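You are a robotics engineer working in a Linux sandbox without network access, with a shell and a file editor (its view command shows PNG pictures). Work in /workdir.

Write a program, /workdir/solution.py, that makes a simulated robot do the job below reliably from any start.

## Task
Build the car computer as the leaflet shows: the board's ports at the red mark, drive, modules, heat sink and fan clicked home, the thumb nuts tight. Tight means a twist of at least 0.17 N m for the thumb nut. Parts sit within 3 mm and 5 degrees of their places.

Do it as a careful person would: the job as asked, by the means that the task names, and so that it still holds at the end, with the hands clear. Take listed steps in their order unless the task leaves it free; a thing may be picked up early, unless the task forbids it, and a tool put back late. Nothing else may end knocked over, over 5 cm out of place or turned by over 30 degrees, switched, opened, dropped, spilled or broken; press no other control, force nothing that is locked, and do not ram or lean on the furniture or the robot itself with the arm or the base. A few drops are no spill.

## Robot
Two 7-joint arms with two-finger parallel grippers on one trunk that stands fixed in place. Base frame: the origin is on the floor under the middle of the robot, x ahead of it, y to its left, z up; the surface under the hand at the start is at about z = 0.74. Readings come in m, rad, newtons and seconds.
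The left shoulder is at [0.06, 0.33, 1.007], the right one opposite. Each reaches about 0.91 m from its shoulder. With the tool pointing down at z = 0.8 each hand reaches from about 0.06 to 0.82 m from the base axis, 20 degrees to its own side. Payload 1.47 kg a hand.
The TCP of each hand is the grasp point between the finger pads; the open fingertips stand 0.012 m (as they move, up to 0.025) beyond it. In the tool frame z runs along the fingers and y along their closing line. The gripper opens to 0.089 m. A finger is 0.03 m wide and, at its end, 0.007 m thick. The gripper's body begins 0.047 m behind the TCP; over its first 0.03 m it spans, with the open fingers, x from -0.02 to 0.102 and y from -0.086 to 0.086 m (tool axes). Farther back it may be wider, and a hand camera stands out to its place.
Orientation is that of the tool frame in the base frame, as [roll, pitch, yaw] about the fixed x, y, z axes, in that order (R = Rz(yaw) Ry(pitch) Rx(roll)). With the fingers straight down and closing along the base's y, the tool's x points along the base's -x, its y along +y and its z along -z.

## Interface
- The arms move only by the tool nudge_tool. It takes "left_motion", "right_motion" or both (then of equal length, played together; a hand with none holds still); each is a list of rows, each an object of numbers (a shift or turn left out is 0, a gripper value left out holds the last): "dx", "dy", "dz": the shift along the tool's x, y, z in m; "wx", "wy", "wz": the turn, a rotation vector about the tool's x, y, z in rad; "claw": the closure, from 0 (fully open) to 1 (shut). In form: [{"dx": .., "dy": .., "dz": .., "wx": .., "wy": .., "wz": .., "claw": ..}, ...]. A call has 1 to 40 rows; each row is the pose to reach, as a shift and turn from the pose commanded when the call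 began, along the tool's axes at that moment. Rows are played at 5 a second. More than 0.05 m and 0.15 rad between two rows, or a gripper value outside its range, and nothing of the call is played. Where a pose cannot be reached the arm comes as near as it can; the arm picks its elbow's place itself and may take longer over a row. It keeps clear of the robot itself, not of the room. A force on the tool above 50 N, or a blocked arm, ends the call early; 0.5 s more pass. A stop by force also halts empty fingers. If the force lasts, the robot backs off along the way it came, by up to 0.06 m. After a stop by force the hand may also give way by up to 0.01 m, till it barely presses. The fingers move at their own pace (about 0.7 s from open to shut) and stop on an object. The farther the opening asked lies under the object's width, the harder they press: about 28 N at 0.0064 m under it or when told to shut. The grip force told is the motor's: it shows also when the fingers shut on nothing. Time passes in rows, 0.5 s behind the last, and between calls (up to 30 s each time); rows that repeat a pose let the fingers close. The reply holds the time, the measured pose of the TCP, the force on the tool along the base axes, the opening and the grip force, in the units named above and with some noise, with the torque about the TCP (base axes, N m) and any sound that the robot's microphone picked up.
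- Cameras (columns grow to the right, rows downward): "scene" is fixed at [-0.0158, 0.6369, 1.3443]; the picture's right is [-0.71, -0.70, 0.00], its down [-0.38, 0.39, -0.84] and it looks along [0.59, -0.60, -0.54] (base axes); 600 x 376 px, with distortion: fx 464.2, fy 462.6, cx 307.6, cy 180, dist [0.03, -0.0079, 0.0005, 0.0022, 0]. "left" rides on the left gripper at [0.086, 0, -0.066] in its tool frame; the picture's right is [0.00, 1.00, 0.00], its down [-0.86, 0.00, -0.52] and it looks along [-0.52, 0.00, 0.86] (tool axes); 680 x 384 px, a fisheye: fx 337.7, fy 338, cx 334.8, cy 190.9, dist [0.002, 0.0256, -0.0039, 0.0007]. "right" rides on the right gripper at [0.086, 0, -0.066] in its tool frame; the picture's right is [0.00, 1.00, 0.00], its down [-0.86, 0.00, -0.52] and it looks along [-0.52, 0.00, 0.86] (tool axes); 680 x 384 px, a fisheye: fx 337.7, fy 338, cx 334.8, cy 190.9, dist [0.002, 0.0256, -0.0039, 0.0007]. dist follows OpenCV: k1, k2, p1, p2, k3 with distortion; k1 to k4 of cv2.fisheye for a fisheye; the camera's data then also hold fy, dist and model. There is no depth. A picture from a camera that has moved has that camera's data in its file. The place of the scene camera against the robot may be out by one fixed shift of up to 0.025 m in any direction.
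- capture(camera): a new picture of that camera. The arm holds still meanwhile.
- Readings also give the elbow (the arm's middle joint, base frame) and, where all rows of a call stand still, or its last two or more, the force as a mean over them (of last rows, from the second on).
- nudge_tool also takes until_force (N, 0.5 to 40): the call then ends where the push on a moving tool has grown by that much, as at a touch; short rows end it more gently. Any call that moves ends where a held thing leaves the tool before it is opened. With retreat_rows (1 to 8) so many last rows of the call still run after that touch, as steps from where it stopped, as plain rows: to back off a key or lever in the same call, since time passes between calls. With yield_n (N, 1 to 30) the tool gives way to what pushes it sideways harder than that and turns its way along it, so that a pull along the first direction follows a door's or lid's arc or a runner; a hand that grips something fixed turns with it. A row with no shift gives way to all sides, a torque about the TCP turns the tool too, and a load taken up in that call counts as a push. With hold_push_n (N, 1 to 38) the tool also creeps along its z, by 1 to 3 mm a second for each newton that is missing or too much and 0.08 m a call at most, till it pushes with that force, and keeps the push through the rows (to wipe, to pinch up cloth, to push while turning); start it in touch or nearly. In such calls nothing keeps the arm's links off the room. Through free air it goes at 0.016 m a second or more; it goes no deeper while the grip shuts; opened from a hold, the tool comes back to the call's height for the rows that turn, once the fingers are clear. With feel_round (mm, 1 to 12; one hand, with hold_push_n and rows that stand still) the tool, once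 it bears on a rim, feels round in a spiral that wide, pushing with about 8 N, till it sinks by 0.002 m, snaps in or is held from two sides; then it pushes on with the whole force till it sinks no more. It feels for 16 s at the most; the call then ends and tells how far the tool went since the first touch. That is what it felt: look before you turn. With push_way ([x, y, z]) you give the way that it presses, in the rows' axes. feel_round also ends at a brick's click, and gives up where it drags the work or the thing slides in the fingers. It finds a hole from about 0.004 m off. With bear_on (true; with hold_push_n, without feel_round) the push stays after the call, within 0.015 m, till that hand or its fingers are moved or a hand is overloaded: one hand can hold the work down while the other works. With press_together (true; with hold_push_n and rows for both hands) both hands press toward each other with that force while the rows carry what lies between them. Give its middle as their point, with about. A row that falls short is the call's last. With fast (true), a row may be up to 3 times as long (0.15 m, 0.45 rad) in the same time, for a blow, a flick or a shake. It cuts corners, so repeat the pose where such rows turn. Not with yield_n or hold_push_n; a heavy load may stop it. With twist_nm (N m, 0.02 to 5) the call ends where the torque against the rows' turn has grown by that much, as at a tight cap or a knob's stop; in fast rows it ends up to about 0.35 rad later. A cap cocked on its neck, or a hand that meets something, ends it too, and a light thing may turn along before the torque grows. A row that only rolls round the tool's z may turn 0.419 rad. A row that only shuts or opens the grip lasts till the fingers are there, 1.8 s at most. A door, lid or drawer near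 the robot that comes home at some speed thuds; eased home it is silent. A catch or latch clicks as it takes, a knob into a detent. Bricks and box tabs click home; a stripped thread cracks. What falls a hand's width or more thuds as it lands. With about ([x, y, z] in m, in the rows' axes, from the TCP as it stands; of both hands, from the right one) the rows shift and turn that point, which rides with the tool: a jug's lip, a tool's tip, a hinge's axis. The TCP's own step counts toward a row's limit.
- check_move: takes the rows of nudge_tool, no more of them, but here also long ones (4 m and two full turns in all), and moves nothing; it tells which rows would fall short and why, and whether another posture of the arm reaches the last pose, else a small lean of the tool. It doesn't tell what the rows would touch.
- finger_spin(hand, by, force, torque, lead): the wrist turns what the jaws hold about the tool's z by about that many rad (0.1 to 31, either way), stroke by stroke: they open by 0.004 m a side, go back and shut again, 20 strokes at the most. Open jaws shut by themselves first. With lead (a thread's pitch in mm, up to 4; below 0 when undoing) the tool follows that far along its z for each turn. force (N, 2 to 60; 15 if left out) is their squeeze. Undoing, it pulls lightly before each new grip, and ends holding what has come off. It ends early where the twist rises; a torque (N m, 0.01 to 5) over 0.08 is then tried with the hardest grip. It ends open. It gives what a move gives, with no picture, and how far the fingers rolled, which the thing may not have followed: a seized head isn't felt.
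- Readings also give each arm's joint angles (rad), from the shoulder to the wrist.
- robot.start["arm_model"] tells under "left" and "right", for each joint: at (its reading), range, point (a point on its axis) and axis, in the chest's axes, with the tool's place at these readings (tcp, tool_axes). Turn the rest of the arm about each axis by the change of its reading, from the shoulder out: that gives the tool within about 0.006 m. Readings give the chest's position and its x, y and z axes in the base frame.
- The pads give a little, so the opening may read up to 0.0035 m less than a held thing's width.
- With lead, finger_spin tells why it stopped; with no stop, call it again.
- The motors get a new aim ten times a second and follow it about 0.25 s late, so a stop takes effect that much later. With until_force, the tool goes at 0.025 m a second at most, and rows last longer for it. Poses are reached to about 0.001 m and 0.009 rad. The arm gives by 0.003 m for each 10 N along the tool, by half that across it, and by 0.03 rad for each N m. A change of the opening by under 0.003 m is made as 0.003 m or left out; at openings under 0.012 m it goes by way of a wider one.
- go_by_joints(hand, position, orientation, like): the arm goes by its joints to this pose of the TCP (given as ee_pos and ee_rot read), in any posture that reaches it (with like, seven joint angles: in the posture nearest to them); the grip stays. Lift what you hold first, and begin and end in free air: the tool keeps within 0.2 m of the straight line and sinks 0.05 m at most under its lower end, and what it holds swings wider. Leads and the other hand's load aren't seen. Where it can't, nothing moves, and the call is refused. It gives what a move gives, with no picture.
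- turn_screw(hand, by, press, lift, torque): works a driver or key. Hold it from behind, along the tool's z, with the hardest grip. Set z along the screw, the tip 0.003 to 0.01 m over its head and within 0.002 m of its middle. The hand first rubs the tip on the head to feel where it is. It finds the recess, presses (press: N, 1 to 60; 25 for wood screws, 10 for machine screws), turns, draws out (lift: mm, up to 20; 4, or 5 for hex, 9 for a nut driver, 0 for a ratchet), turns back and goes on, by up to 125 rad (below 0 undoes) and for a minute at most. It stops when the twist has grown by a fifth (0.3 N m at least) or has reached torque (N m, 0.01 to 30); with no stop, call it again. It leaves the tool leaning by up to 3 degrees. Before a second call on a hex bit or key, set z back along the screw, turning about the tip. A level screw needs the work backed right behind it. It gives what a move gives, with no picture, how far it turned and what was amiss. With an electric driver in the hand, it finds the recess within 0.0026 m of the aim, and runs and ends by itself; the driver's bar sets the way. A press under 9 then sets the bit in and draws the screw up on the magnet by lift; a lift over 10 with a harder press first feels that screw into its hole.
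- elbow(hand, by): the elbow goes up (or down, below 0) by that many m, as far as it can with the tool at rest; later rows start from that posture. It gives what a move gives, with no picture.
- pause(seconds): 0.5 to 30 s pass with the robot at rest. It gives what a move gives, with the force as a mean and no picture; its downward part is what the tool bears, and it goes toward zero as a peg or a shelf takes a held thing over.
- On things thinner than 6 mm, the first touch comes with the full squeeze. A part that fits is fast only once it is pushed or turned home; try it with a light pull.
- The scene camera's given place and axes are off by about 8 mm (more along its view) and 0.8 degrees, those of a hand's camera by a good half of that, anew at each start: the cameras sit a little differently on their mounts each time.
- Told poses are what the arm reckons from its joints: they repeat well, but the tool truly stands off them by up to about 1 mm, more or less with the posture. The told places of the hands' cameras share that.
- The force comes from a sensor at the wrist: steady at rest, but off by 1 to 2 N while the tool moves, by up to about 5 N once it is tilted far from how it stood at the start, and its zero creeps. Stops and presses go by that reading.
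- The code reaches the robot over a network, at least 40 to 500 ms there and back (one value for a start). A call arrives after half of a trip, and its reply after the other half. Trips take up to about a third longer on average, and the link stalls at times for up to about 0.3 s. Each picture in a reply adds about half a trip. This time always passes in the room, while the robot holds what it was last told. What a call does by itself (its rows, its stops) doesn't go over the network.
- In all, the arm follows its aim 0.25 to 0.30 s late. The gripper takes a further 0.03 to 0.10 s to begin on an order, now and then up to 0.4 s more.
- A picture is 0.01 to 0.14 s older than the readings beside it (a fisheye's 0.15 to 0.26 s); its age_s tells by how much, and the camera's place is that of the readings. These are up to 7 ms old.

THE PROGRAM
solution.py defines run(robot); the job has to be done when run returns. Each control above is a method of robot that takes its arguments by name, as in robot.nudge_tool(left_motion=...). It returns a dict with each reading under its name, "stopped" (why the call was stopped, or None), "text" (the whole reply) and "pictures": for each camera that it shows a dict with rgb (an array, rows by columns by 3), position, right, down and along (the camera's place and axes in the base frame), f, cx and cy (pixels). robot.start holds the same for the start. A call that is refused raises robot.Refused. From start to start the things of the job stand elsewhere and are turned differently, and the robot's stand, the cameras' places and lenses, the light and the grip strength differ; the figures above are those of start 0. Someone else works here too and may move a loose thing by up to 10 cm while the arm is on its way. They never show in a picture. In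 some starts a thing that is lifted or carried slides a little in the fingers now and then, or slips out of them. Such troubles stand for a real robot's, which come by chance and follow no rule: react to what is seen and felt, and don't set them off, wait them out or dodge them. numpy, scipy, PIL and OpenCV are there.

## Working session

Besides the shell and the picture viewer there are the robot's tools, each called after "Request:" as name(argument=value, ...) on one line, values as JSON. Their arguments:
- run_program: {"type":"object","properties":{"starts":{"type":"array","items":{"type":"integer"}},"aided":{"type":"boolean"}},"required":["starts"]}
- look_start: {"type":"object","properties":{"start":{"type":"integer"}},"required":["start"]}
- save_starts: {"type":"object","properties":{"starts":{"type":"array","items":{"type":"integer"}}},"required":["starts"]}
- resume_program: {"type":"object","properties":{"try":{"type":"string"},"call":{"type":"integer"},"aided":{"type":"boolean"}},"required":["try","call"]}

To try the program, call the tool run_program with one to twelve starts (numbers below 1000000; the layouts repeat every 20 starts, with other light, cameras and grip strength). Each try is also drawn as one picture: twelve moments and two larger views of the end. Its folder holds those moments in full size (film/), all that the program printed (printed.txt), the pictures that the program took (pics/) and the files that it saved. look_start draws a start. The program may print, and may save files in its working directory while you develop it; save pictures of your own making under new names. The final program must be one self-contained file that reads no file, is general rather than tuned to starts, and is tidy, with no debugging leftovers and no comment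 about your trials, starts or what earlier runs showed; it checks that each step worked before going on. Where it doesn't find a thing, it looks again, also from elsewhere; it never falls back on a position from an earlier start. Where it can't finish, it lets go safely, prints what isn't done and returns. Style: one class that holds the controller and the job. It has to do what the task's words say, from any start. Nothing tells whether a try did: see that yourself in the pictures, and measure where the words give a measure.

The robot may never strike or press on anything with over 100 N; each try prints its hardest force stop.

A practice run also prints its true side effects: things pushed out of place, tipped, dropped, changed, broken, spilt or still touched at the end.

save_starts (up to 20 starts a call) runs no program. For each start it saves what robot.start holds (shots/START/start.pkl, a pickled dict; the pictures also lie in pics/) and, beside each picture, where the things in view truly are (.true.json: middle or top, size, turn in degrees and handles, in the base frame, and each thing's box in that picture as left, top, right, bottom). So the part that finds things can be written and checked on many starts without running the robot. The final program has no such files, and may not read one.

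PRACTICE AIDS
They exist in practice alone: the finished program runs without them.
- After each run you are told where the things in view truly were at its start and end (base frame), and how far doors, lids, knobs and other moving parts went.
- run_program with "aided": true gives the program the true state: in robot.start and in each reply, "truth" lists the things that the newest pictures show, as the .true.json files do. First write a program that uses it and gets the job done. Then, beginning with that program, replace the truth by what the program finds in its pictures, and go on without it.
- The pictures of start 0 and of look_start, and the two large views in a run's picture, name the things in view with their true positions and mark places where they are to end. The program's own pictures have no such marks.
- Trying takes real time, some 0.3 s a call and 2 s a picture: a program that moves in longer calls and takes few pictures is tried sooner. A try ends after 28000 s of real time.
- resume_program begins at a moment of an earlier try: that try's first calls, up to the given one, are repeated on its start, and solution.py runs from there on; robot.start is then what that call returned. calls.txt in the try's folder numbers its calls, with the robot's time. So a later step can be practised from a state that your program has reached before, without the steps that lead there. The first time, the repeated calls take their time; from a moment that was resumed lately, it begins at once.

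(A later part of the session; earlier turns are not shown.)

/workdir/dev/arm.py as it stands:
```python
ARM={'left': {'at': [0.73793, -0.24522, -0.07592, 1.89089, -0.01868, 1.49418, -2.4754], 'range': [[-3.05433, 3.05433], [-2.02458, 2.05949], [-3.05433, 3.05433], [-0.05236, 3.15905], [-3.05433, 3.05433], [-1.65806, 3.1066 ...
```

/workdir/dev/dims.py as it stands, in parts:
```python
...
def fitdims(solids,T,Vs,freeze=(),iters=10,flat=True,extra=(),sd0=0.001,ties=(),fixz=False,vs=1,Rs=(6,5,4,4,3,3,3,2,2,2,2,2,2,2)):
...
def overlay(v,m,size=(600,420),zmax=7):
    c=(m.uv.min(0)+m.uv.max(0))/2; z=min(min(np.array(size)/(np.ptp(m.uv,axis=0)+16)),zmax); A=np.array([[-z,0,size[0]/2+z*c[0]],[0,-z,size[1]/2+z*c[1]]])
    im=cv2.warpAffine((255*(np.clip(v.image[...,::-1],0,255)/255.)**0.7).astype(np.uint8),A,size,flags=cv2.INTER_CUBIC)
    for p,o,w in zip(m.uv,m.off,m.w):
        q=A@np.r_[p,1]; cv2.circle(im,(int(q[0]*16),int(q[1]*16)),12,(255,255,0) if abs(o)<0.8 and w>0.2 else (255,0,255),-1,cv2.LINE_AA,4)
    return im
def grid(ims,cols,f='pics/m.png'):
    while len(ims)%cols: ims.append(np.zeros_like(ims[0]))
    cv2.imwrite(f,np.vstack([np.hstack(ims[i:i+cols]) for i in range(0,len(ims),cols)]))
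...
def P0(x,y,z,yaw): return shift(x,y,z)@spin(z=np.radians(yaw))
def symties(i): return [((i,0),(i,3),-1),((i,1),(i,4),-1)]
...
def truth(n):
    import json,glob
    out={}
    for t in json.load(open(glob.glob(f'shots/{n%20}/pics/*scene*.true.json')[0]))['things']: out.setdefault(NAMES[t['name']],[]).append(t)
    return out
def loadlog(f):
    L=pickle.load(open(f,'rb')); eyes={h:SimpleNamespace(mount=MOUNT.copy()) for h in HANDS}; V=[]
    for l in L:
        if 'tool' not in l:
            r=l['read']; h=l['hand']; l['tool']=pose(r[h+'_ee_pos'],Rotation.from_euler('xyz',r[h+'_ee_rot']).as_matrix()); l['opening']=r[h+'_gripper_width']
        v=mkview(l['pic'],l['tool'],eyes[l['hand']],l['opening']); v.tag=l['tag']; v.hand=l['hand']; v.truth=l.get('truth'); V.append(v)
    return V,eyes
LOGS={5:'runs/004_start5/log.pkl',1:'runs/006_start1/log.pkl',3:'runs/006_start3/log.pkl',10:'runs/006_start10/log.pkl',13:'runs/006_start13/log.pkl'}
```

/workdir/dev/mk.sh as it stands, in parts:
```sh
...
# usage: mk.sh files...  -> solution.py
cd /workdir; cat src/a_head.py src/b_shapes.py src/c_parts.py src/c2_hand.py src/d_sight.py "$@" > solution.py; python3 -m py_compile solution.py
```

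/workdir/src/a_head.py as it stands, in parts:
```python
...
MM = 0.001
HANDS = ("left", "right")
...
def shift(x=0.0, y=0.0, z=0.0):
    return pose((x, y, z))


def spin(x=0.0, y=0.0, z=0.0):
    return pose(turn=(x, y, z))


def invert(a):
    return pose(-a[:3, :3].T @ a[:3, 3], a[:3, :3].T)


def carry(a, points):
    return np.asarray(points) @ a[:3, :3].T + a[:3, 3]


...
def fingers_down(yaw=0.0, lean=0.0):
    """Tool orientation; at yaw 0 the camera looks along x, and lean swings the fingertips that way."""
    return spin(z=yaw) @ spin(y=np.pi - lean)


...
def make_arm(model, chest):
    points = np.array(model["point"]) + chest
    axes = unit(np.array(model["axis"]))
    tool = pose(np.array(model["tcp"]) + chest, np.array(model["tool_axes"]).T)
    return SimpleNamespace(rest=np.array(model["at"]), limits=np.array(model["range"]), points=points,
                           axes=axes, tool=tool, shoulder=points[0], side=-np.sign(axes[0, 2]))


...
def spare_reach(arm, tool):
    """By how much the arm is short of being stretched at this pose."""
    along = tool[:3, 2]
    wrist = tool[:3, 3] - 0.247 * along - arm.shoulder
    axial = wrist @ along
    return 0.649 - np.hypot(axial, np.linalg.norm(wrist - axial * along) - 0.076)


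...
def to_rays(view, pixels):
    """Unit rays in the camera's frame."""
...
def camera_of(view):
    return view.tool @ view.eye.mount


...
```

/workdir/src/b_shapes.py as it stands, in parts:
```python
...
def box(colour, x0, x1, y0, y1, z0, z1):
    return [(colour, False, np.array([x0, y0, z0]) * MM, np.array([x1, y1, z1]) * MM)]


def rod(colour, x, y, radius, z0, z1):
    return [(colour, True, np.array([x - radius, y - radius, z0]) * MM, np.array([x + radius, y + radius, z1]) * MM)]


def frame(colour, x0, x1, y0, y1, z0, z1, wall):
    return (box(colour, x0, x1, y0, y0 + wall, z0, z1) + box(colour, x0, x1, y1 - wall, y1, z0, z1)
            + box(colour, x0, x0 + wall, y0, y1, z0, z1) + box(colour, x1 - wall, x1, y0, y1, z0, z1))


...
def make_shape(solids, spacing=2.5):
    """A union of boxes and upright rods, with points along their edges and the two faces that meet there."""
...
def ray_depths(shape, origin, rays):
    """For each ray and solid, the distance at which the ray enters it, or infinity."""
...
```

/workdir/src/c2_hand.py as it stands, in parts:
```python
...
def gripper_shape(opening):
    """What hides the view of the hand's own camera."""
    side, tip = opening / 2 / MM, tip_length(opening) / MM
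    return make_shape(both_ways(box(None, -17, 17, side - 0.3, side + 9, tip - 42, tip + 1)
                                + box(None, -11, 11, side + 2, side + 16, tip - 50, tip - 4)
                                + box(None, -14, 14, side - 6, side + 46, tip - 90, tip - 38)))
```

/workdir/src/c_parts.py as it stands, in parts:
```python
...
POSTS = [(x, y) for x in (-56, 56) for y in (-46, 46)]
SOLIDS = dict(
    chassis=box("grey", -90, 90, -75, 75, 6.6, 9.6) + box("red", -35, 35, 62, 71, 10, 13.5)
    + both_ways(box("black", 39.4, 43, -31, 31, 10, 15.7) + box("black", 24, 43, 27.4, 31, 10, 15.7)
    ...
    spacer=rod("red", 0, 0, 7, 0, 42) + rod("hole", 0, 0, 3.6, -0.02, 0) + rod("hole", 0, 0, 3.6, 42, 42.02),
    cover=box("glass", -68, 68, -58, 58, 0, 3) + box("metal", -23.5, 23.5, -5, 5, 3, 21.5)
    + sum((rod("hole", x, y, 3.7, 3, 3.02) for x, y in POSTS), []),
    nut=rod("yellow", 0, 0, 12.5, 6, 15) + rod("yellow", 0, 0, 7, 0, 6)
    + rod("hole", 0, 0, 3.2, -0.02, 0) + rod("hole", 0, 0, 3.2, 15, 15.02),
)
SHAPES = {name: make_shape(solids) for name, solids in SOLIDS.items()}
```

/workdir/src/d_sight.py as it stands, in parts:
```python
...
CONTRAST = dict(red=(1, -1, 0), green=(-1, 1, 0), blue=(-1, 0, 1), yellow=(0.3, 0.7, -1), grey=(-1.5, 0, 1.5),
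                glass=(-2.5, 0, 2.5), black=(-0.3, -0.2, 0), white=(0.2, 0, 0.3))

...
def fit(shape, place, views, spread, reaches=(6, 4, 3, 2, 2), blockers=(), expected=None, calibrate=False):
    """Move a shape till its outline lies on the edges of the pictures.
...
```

View /workdir/pics/m.png

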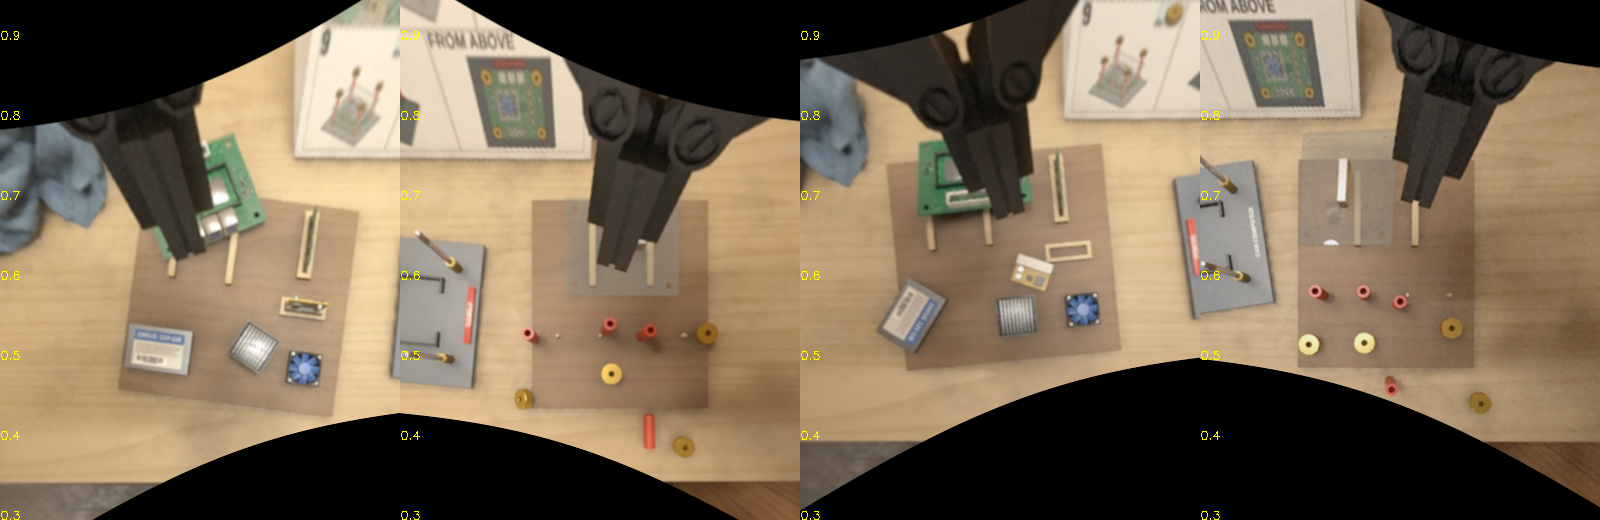

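```bash
cd /workdir && cat > /tmp/f6.py <<'E'
exec(open('dev/dims.py').read())
MT=pickle.load(open('dev/mounts.pkl','rb')); ims=[]
CONTRAST.update(brown=(0,-1,0),pale=(0,1,0))
n=3; V,eyes=loadlog(LOGS[n])
for h in HANDS: eyes[h].mount=MT[n,h]
Lm=box('brown',-130,130,-135,135,0,8)+box('pale',10,110,9,17,8,17)+box('pale',10,110,83,91,8,17)+frame('pale',32,118,-82,-68,8,14,4)+frame('pale',-10,10,-109,-51,8,14,4)
Rm=box('brown',-130,130,-110,110,0,8)+box('pale',20,120,-40,-32,8,17)+box('pale',20,120,32,40,8,17)+sum((rod('pale',-40,y,2.5,8,18) for y in (-78,-26,26,78)),[])
Vs=[v for v in V if v.hand=='left' and v.tag!='chassis']
T=fit(make_shape(Lm[:1]),P0(0.623,0.345,0.74,5),Vs,[.01,.01,1e-4,1e-4,1e-4,.05],(15,10,6,4,3)).pose
T,S,M=fitdims(Lm,T,Vs,fixz=True,ties=symties(0),sd0=0.003,vs=3,iters=12,Rs=(8,8,8,8,6,6,4,4,3,3,2,2))
ims+=[overlay(Vs[i],M[i],(800,450)) for i in (1,5)]
Vs=[v for v in V if v.hand=='right' and v.tag!='chassis']
T=fit(make_shape(Rm[:1]),P0(0.62,-0.183,0.74,0),Vs,[.01,.01,1e-4,1e-4,1e-4,.05],(15,10,6,4,3)).pose
T,S,M=fitdims(Rm,T,Vs,fixz=True,ties=symties(0),sd0=0.003,vs=3,iters=12,Rs=(8,8,8,8,6,6,4,4,3,3,2,2))
ims+=[overlay(Vs[i],M[i],(800,450)) for i in (1,5)]
ims+=[cv2.resize(V[i].rgb[::-1,::-1,::-1],(800,450)) for i in (6,19)]
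grid(ims,2)
E
python3 /tmp/f6.py
```

```text
pose [628.46 345.39 740.18] 5.5 tilt 0.0 rms 0.23
   brown box -130.3 130.3 -135.2 135.2 0.2? 7.7
   pale box 15.2 111.4? 11.3 18.8 16.4 17.2
   pale box 15.1 105.4? 81.2 89.1 16.9 16.8
   pale box 34.5 115.6 -83.7 -78.5 17.8? 15.8?
   pale box 34.5 115.6 -72.1 -66.7 16.0 16.7
   pale box 34.6 40.3 -82.0? -68.0? 15.9? 16.3?
   pale box 109.7 115.7 -82.0? -68.0? 16.1? 16.1?
   pale box -12.7 8.5 -107.9 -103.5 12.4? 14.9?
   pale box -12.9 8.8 -57.0 -52.3 13.3? 14.3?
   pale box -13.0 -7.8 -107.9 -52.2 13.8 13.8
   pale box 4.5 8.6 -106.9? -52.5 12.5 14.8
pose [ 620.59 -181.64  740.24] -0.21 tilt 0.0 rms 0.21
   brown box -130.2 130.2 -110.3 110.3 1.5? 7.8
   pale box 20.3 120.0? -38.5 -30.9 17.2 17.5
   pale box 20.1 110.0 31.6 39.0 16.9 17.3
   pale rod -42.1 -37.9 -79.9 -75.8 15.9 15.3
   pale rod -41.9 -38.0 -27.8 -23.9 15.5 15.5
   pale rod -42.9? -39.8 25.2 28.3? 9.7? 18.7?
   pale rod -42.1? -36.2? 76.5? 82.4? 9.8? 19.8?
```

View /workdir/pics/m.png

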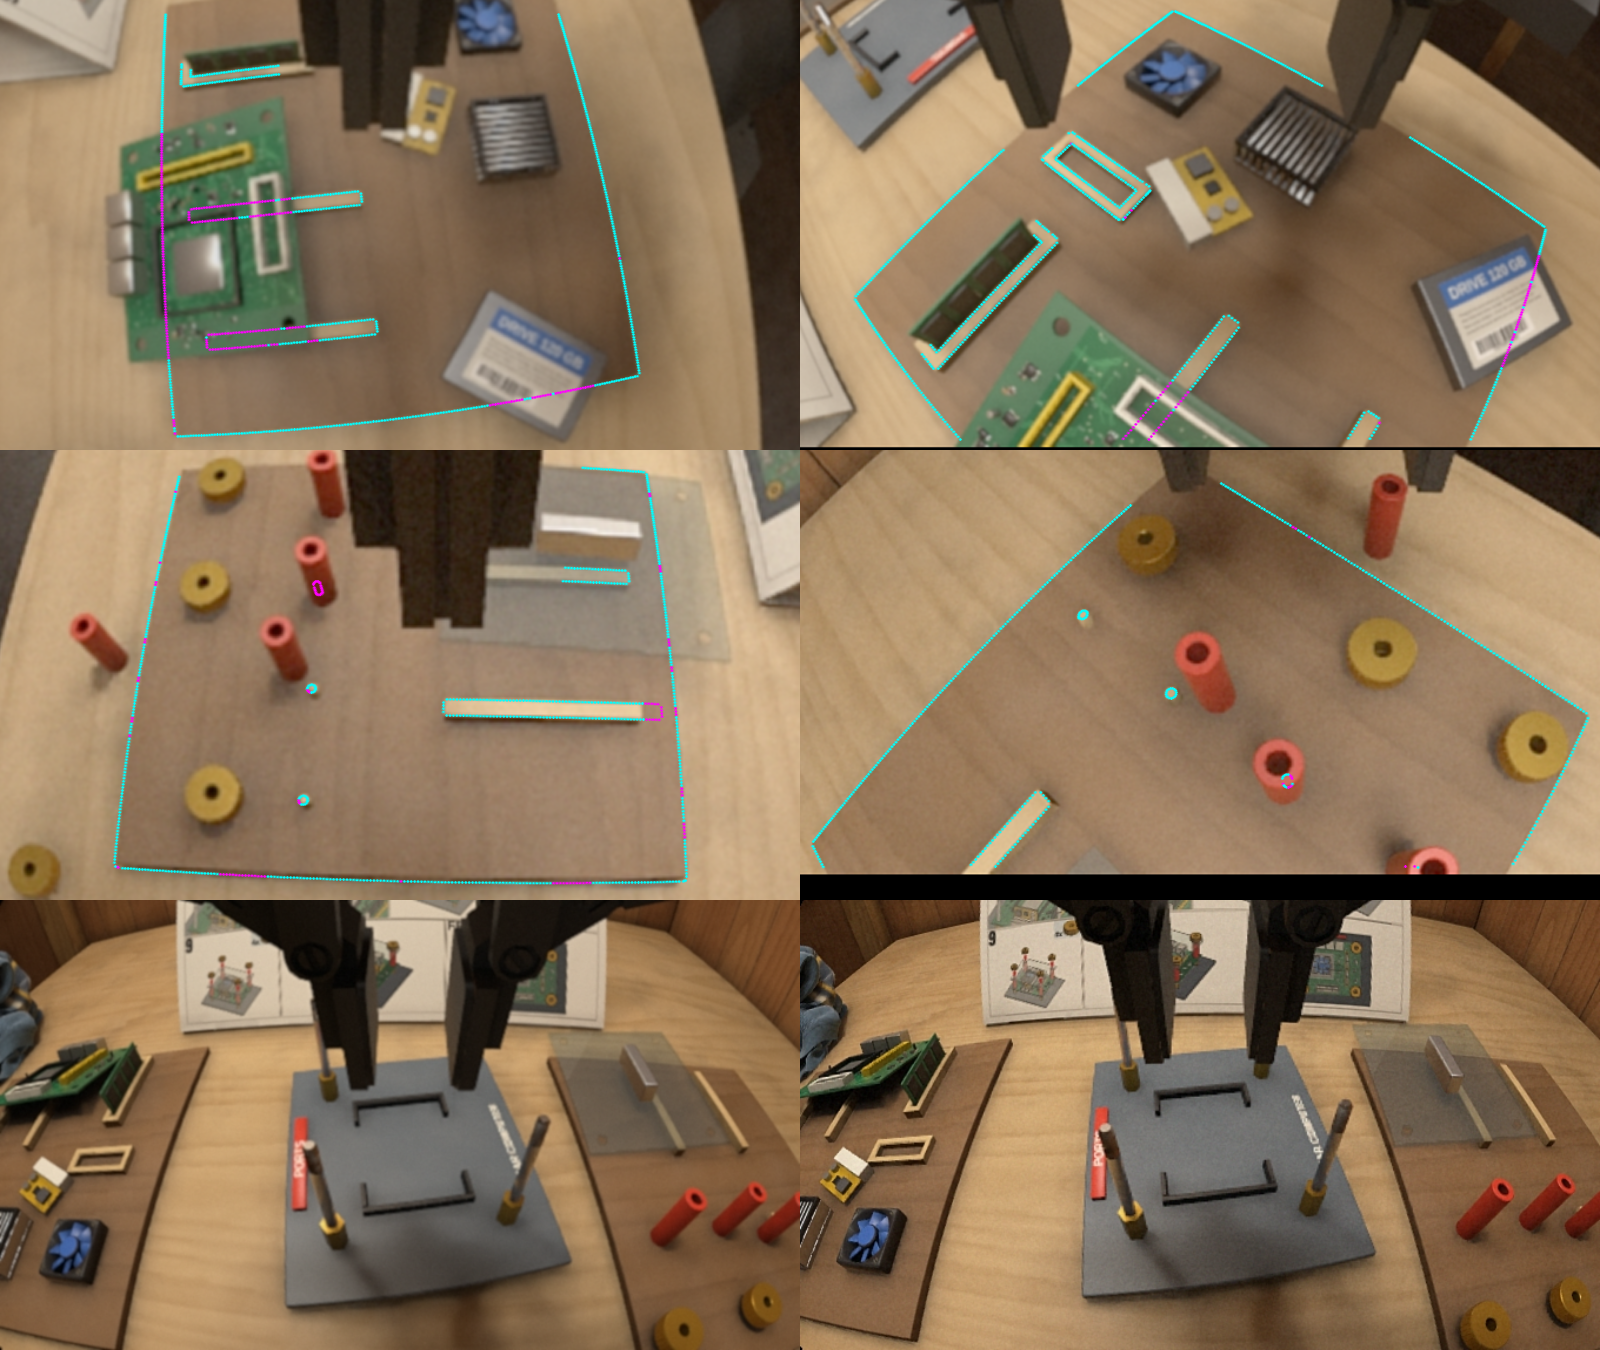

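```bash
cd /workdir
cat > /tmp/r1.py <<'E'
exec(open('dev/dims.py').read()); exec(open('dev/arm.py').read())
arms={h:make_arm(ARM[h],np.array([0,0,1.007])) for h in HANDS}
def sp(h,p): return spare_reach(arms[h],shift(*p)@fingers_down())
for n in range(20):
    t=truth(n); c=t['chassis'][0]; C=P0(*c['centre'][:2],0.74,c['yaw'])
    def need(f):
        best=(99,)
        for dx in np.arange(0,-0.16,-0.005):
            for dy in np.arange(-0.03,0.031,0.01):
                if f(shift(dx,dy)@C)>0.008: best=min(best,(round(np.hypot(dx,dy)*1e3),round(dx*1e3),round(dy*1e3)))
        return best
    posts=lambda C:carry(C,[(x*MM,y*MM,0.115) for x,y in POSTS])
    lefts=lambda C:carry(C,[(0,0.046,0.13),(0.036,0,0.07),(-0.005,-0.044,0.07)])
    b=t['board'][0]; B=P0(*b['centre'][:2],0.757,b['yaw']); cv=t['cover'][0]['centre']
    print(n,c['centre'][:2],c['yaw'],'R',np.round([sp('right',p)*1e3 for p in posts(C)]),'L',np.round([sp('left',p)*1e3 for p in posts(C)]),'Lp',round(min(sp('left',p) for p in lefts(C))*1e3),
      'allR',need(lambda C:min([sp('right',p) for p in posts(C)]+[sp('left',p) for p in lefts(C)])),'any',need(lambda C:min([max(sp(h,p) for h in HANDS) for p in posts(C)]+[sp('left',p) for p in lefts(C)])),
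      'port',round(sp('left',carry(B,[0,0.046,0.035]))*1e3),'cov',round(sp('right',[cv[0],cv[1],0.79])*1e3))
E
python3 /tmp/r1.py
```

```text
0 [0.633, 0.064] 172.0 R [-49.   9.  29.  94.] L [ 43.  19. 150. 122.] Lp 68 allR (58, -50, -30) any (0, 0, 0) port 141 cov 97
1 [0.562, 0.027] 175.0 R [ 29.  84. 109. 172.] L [ 97.  60. 199. 156.] Lp 106 allR (0, 0, 0) any (0, 0, 0) port 131 cov 140
2 [0.451, 0.075] 99.0 R [145. 222.  83. 151.] L [177. 238. 245. 316.] Lp 219 allR (0, 0, 0) any (0, 0, 0) port 216 cov 201
3 [0.65, 0.045] 9.0 R [ 87.  48. -17. -51.] L [ 78. 133.  -9.  39.] Lp 38 allR (63, -60, -20) any (18, -15, 10) port 4 cov 46
4 [0.586, 0.026] -89.0 R [ 86.  13. 149.  70.] L [176.  95. 115.  41.] Lp 67 allR (0, 0, 0) any (0, 0, 0) port 70 cov 39
5 [0.532, 0.073] 78.0 R [108. 167.  25.  76.] L [118. 201. 146. 235.] Lp 141 allR (0, 0, 0) any (0, 0, 0) port 102 cov 97
6 [0.697, 0.066] 112.0 R [-70.  21. -88.   1.] L [-43.  18.  31.  99.] Lp -2 allR (99,) any (54, -50, 20) port -4 cov 32
7 [0.498, 0.073] -8.0 R [191. 117. 117.  51.] L [236. 274. 139. 170.] Lp 181 allR (0, 0, 0) any (0, 0, 0) port 159 cov 172
8 [0.642, 0.078] -96.0 R [  1. -64.  78.   6.] L [141.  53. 106.  22.] Lp 37 allR (76, -70, -30) any (0, 0, 0) port 137 cov 129
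9 [0.634, -0.033] -84.0 R [ 89.   8. 132.  45.] L [108.  33.  36. -32.] Lp 0 allR (10, -10, 0) any (10, -10, 0) port -2 cov 81
10 [0.482, 0.092] -169.0 R [ 48.  95. 136. 190.] L [212. 159. 300. 237.] Lp 196 allR (0, 0, 0) any (0, 0, 0) port 116 cov 130
11 [0.535, 0.065] 110.0 R [ 71. 159.  37. 119.] L [100. 155. 179. 242.] Lp 145 allR (0, 0, 0) any (0, 0, 0) port 163 cov 217
12 [0.43, 0.026] -9.0 R [270. 194. 199. 132.] L [254. 304. 165. 206.] Lp 212 allR (0, 0, 0) any (0, 0, 0) port 189 cov 207
13 [0.505, 0.039] -168.0 R [ 68. 107. 162. 207.] L [172. 113. 254. 185.] Lp 148 allR (0, 0, 0) any (0, 0, 0) port 162 cov 151
14 [0.652, 0.019] -95.0 R [ 32. -39.  99.  22.] L [111.  25.  66. -15.] Lp 4 allR (49, -45, -20) any (5, -5, 0) port 93 cov 72
15 [0.475, -0.039] -161.0 R [142. 164. 244. 272.] L [168.  93. 226. 144.] Lp 118 allR (0, 0, 0) any (0, 0, 0) port 153 cov 196
16 [0.679, 0.066] -170.0 R [-86. -53.  14.  52.] L [ 20. -27. 116.  62.] Lp 16 allR (99,) any (36, -35, 10) port -9 cov 18
17 [0.589, 0.075] 177.0 R [-20.  35.  60. 123.] L [ 92.  60. 197. 159.] Lp 107 allR (32, -30, -10) any (0, 0, 0) port 52 cov 80
18 [0.6, 0.082] -83.0 R [ 46. -29. 105.  23.] L [189. 108. 127.  54.] Lp 80 allR (39, -25, -30) any (0, 0, 0) port 140 cov 152
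19 [0.492, 0.052] -92.0 R [130.  69. 210. 140.] L [267. 186. 207. 134.] Lp 159 allR (0, 0, 0) any (0, 0, 0) port 228 cov 231
```

```bash
cd /workdir
python3 - <<'E'
s=open('src/c_parts.py').read()
s=s.replace('''    cover=box("glass", -68, 68, -58, 58, 0, 3) + box("metal", -23.5, 23.5, -5, 5, 3, 21.5)
    + sum((rod("hole", x, y, 3.7, 3, 3.02) for x, y in POSTS), []),''','''    cover=box("glass", -68, 68, -58, 58, 0.5, 4) + box("metal", -23.8, 23.8, -5.6, 5.6, 4, 21.8)
    + sum((rod("hole", x, y, 3.7, 4, 4.02) for x, y in POSTS), []),''')
s=s.replace('''15, 15.02),
)''','''15, 15.02),
    left_mat=box("brown", -130, 130, -135, 135, 0, 8) + box("pale", 15, 105, 11, 19, 8, 17)
    + box("pale", 15, 105, 81, 89, 8, 17) + frame("pale", 34.5, 115.5, -83.5, -66.5, 8, 16, 5.5)
    + frame("pale", -13, 9, -108, -52, 8, 14, 4.5),
    right_mat=box("brown", -130, 130, -110, 110, 0, 8) + box("pale", 20, 110, -39, -31, 8, 17)
    + box("pale", 20, 110, 31, 39, 8, 17) + sum((rod("pale", -40, y, 2, 8, 16) for y in (-78, -26, 26, 78)), []),
    leaflet=box("white", 0, 300, -210, 210, 0, 2),
)''')
s=s.replace('''box("grey", -90, 90, -75, 75, 6.6, 9.6)''','''box("grey", -90, 90, -75, 75, 6.4, 9.4)''')
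open('src/c_parts.py','w').write(s)
s=open('src/d_sight.py').read()
s=s.replace('''white=(0.2, 0, 0.3))''','''white=(0.2, 0, 0.3), brown=(0, -1, 0), pale=(0, 1, 0))''')
open('src/d_sight.py','w').write(s)
E
cat > /tmp/c1.py <<'E'
exec(open('dev/dims.py').read())
MT=pickle.load(open('dev/mounts.pkl','rb')); D={}
rng=np.random.default_rng(0)
for n,f in LOGS.items():
    V,eyes=loadlog(f); T=truth(n)
    for h in HANDS:
        eyes[h].mount=MT[n,h]; tones=[]
        for v in V:
            if v.hand!=h: continue
            lg=np.log(cv2.GaussianBlur(v.image,(0,0),0.8)+8); v.f=np.dstack([lg[...,1],lg[...,0]-lg[...,1],lg[...,2]-lg[...,1]])
            f=v.f[::4,::4].reshape(-1,3); f=f[(abs(f[:,1]-.23)<.12)&(abs(f[:,2]+.35)<.15)]; tones.append(np.median(f[f[:,0]>np.percentile(f[:,0],60)],0))
        tone=np.median(tones,0); print(n,h,tone,np.std(tones,0))
        for v in V:
            if v.hand==h: v.f=v.f-tone
    W=[(k,shift(*t['centre'][:2],t['foot_top_z'][0])@spin(z=np.radians(t['yaw']))) for k in T for t in T[k] if t['tilt']==0]
    if n==3: W+=[('left_mat',P0(.6285,.3454,.74,5.5)),('right_mat',P0(.6206,-.1816,.74,0))]
    if n==5: W+=[('left_mat',P0(.57,.345,.74,-4))]
    for v in V[:57]:
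        cam=camera_of(v); px=np.stack(np.meshgrid(np.arange(2,678,3),np.arange(2,382,3)),-1).reshape(-1,2); rays=to_rays(v,px)@cam[:3,:3].T
        best=np.full(len(px),np.inf); lab=np.full(len(px),'',object)
        for k,P in W+[('g',v.tool)]:
            sh=gripper_shape(v.opening) if k=='g' else SHAPES[k]
            d=ray_depths(sh,carry(invert(P),cam[:3,3]),rays@P[:3,:3]); i=d.argmin(1); d=d.min(1); m=d<best; best[m]=d[m]; lab[m]=[k+':'+c for c in sh.colours[i[m]]]
        for l in set(lab):
            if l and l[:2]!='g:': D.setdefault(l,[]).append(v.f[px[lab==l,1],px[lab==l,0]][best[lab==l]<0.45])
for l in sorted(D):
    f=np.vstack(D[l]); q=np.percentile(np.c_[f,f[:,2]-f[:,1]],[10,25,50,75,90],axis=0)
    print('%-16s'%l,'L',q[:,0],'u',q[[0,2,4],1],'v',q[[0,2,4],2],'v-u',q[:,3])
E
python3 /tmp/c1.py | grep -v hole
```

```text
5 left [ 4.95  0.25 -0.37] [0.08 0.01 0.01]
5 right [ 4.85  0.26 -0.38] [0.09 0.01 0.01]
1 left [ 5.21  0.21 -0.37] [0.05 0.01 0.01]
1 right [ 5.08  0.24 -0.38] [0.06 0.01 0.01]
3 left [ 4.97  0.23 -0.36] [0.05 0.01 0.01]
3 right [ 5.01  0.21 -0.34] [0.05 0.01 0.01]
10 left [ 4.94  0.23 -0.35] [0.05 0.01 0.01]
10 right [ 4.93  0.25 -0.34] [0.09 0.01 0.01]
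13 left [ 4.99  0.24 -0.33] [0.07 0.01 0.01]
13 right [ 4.95  0.25 -0.35] [0.07 0.01 0.01]
board:black      L [-1.81 -1.6  -1.24 -0.91 -0.62] u [-0.83 -0.39 -0.18] v [-0.1   0.07  0.22] v-u [0.34 0.41 0.48 0.6  0.74]
board:green      L [-0.97 -0.7  -0.46 -0.28 -0.12] u [-0.83 -0.51 -0.24] v [-0.13  0.01  0.17] v-u [0.34 0.46 0.54 0.63 0.74]
board:metal      L [-0.94 -0.66 -0.35 -0.05  0.32] u [-0.37 -0.14 -0.05] v [-0.01  0.2   0.28] v-u [0.18 0.27 0.35 0.42 0.51]
board:white      L [-1.05 -0.73 -0.46  0.02  0.25] u [-0.39 -0.18 -0.11] v [-0.    0.16  0.22] v-u [0.23 0.31 0.36 0.4  0.45]
board:yellow     L [-1.18 -0.85 -0.56 -0.16  0.11] u [-0.32 -0.04  0.04] v [-1.07 -0.7  -0.24] v-u [-1.07 -0.9  -0.66 -0.34  0.04]
chassis:black    L [-1.69 -1.4  -1.04 -0.7  -0.46] u [-0.22 -0.17 -0.12] v [0.23 0.29 0.33] v-u [0.36 0.41 0.46 0.5  0.54]
chassis:grey     L [-0.71 -0.47 -0.28 -0.17 -0.06] u [-0.24 -0.21 -0.16] v [0.27 0.32 0.35] v-u [0.43 0.5  0.53 0.56 0.59]
chassis:metal    L [-0.94 -0.75 -0.55 -0.38 -0.19] u [-0.16 -0.04  0.06] v [-0.03  0.14  0.28] v-u [-0.09  0.03  0.18  0.32  0.43]
chassis:red      L [-1.12 -0.84 -0.56 -0.26  0.05] u [0.07 0.44 0.81] v [0.06 0.19 0.27] v-u [-0.74 -0.53 -0.24  0.04  0.16]
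chassis:yellow   L [-1.12 -0.98 -0.81 -0.59 -0.27] u [-0.12  0.02  0.09] v [-0.54 -0.28  0.14] v-u [-0.61 -0.5  -0.31  0.    0.25]
cover:glass      L [-0.6  -0.52 -0.42 -0.28 -0.11] u [-0.12 -0.09 -0.05] v [0.08 0.17 0.21] v-u [0.13 0.19 0.25 0.29 0.32]
cover:metal      L [-0.96 -0.74 -0.56 -0.3   0.28] u [-0.16 -0.01  0.11] v [-0.06  0.13  0.28] v-u [-0.15 -0.06  0.13  0.3   0.45]
drive:blue       L [-0.76 -0.54 -0.35 -0.15  0.03] u [-0.55 -0.37 -0.26] v [0.46 0.62 0.78] v-u [0.72 0.82 0.99 1.19 1.32]
drive:grey       L [-1.32 -1.06 -0.77 -0.51 -0.22] u [-0.18 -0.11  0.07] v [0.   0.25 0.32] v-u [-0.07  0.09  0.36  0.43  0.49]
drive:white      L [-0.19 -0.02  0.13  0.24  0.33] u [-0.16 -0.14 -0.11] v [0.2  0.23 0.27] v-u [0.31 0.34 0.37 0.4  0.43]
fan:black        L [-1.83 -1.51 -1.1  -0.77 -0.52] u [-0.53 -0.17  0.04] v [0.05 0.34 0.78] v-u [0.01 0.21 0.51 1.13 1.3 ]
fan:blue         L [-1.11 -0.71 -0.43 -0.29 -0.18] u [-0.6  -0.49 -0.3 ] v [0.61 0.76 0.82] v-u [0.91 1.05 1.25 1.35 1.41]
left_mat:brown   L [-1.09 -0.79 -0.5  -0.35 -0.27] u [0.01 0.06 0.12] v [-0.07  0.02  0.08] v-u [-0.18 -0.1  -0.04  0.02  0.07]
left_mat:pale    L [-1.22 -0.83 -0.43 -0.04  0.11] u [-0.07 -0.01  0.12] v [-0.17 -0.01  0.05] v-u [-0.29 -0.14  0.01  0.07  0.13]
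memory:chip      L [-1.72 -1.49 -1.34 -1.14 -0.92] u [-0.19 -0.04  0.03] v [-0.15 -0.05  0.05] v-u [-0.11 -0.07 -0.02  0.06  0.17]
memory:green     L [-1.33 -1.11 -0.87 -0.48 -0.21] u [-0.48 -0.26 -0.03] v [-0.19 -0.07  0.04] v-u [-0.05  0.04  0.17  0.32  0.4 ]
nut:yellow       L [-1.12 -0.91 -0.63 -0.41 -0.16] u [0.07 0.15 0.28] v [-0.86 -0.65 -0.35] v-u [-1.12 -0.96 -0.8  -0.65 -0.46]
power:grey       L [-1.59 -1.36 -0.99 -0.56 -0.35] u [-0.13 -0.02  0.07] v [-0.21  0.09  0.25] v-u [-0.28 -0.06  0.11  0.27  0.38]
power:white      L [-1.14 -0.87 -0.51 -0.22 -0.  ] u [-0.14 -0.05  0.03] v [-0.04  0.09  0.22] v-u [-0.07  0.04  0.13  0.28  0.36]
power:yellow     L [-1.29 -1.06 -0.83 -0.46 -0.1 ] u [-0.05  0.05  0.14] v [-0.73 -0.35  0.09] v-u [-0.85 -0.65 -0.41 -0.08  0.13]
right_mat:brown  L [-0.85 -0.59 -0.46 -0.38 -0.31] u [-0.09  0.07  0.13] v [-0.07  0.02  0.19] v-u [-0.2  -0.13 -0.05  0.14  0.28]
right_mat:pale   L [-0.86 -0.61 -0.44 -0.13  0.09] u [-0.11 -0.02  0.09] v [-0.1   0.04  0.2 ] v-u [-0.18 -0.07  0.05  0.24  0.3 ]
sink:black       L [-1.79 -1.55 -1.27 -0.99 -0.72] u [-0.15 -0.07  0.03] v [0.06 0.19 0.27] v-u [0.03 0.15 0.27 0.35 0.41]
sink:metal       L [-1.41 -1.12 -0.82 -0.45 -0.11] u [-0.19 -0.12  0.08] v [-0.01  0.24  0.31] v-u [-0.08  0.14  0.37  0.45  0.49]
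spacer:red       L [-1.71 -1.52 -1.3  -1.04 -0.74] u [0.46 0.85 0.98] v [-0.17 -0.08  0.06] v-u [-1.12 -1.04 -0.91 -0.72 -0.45]
```

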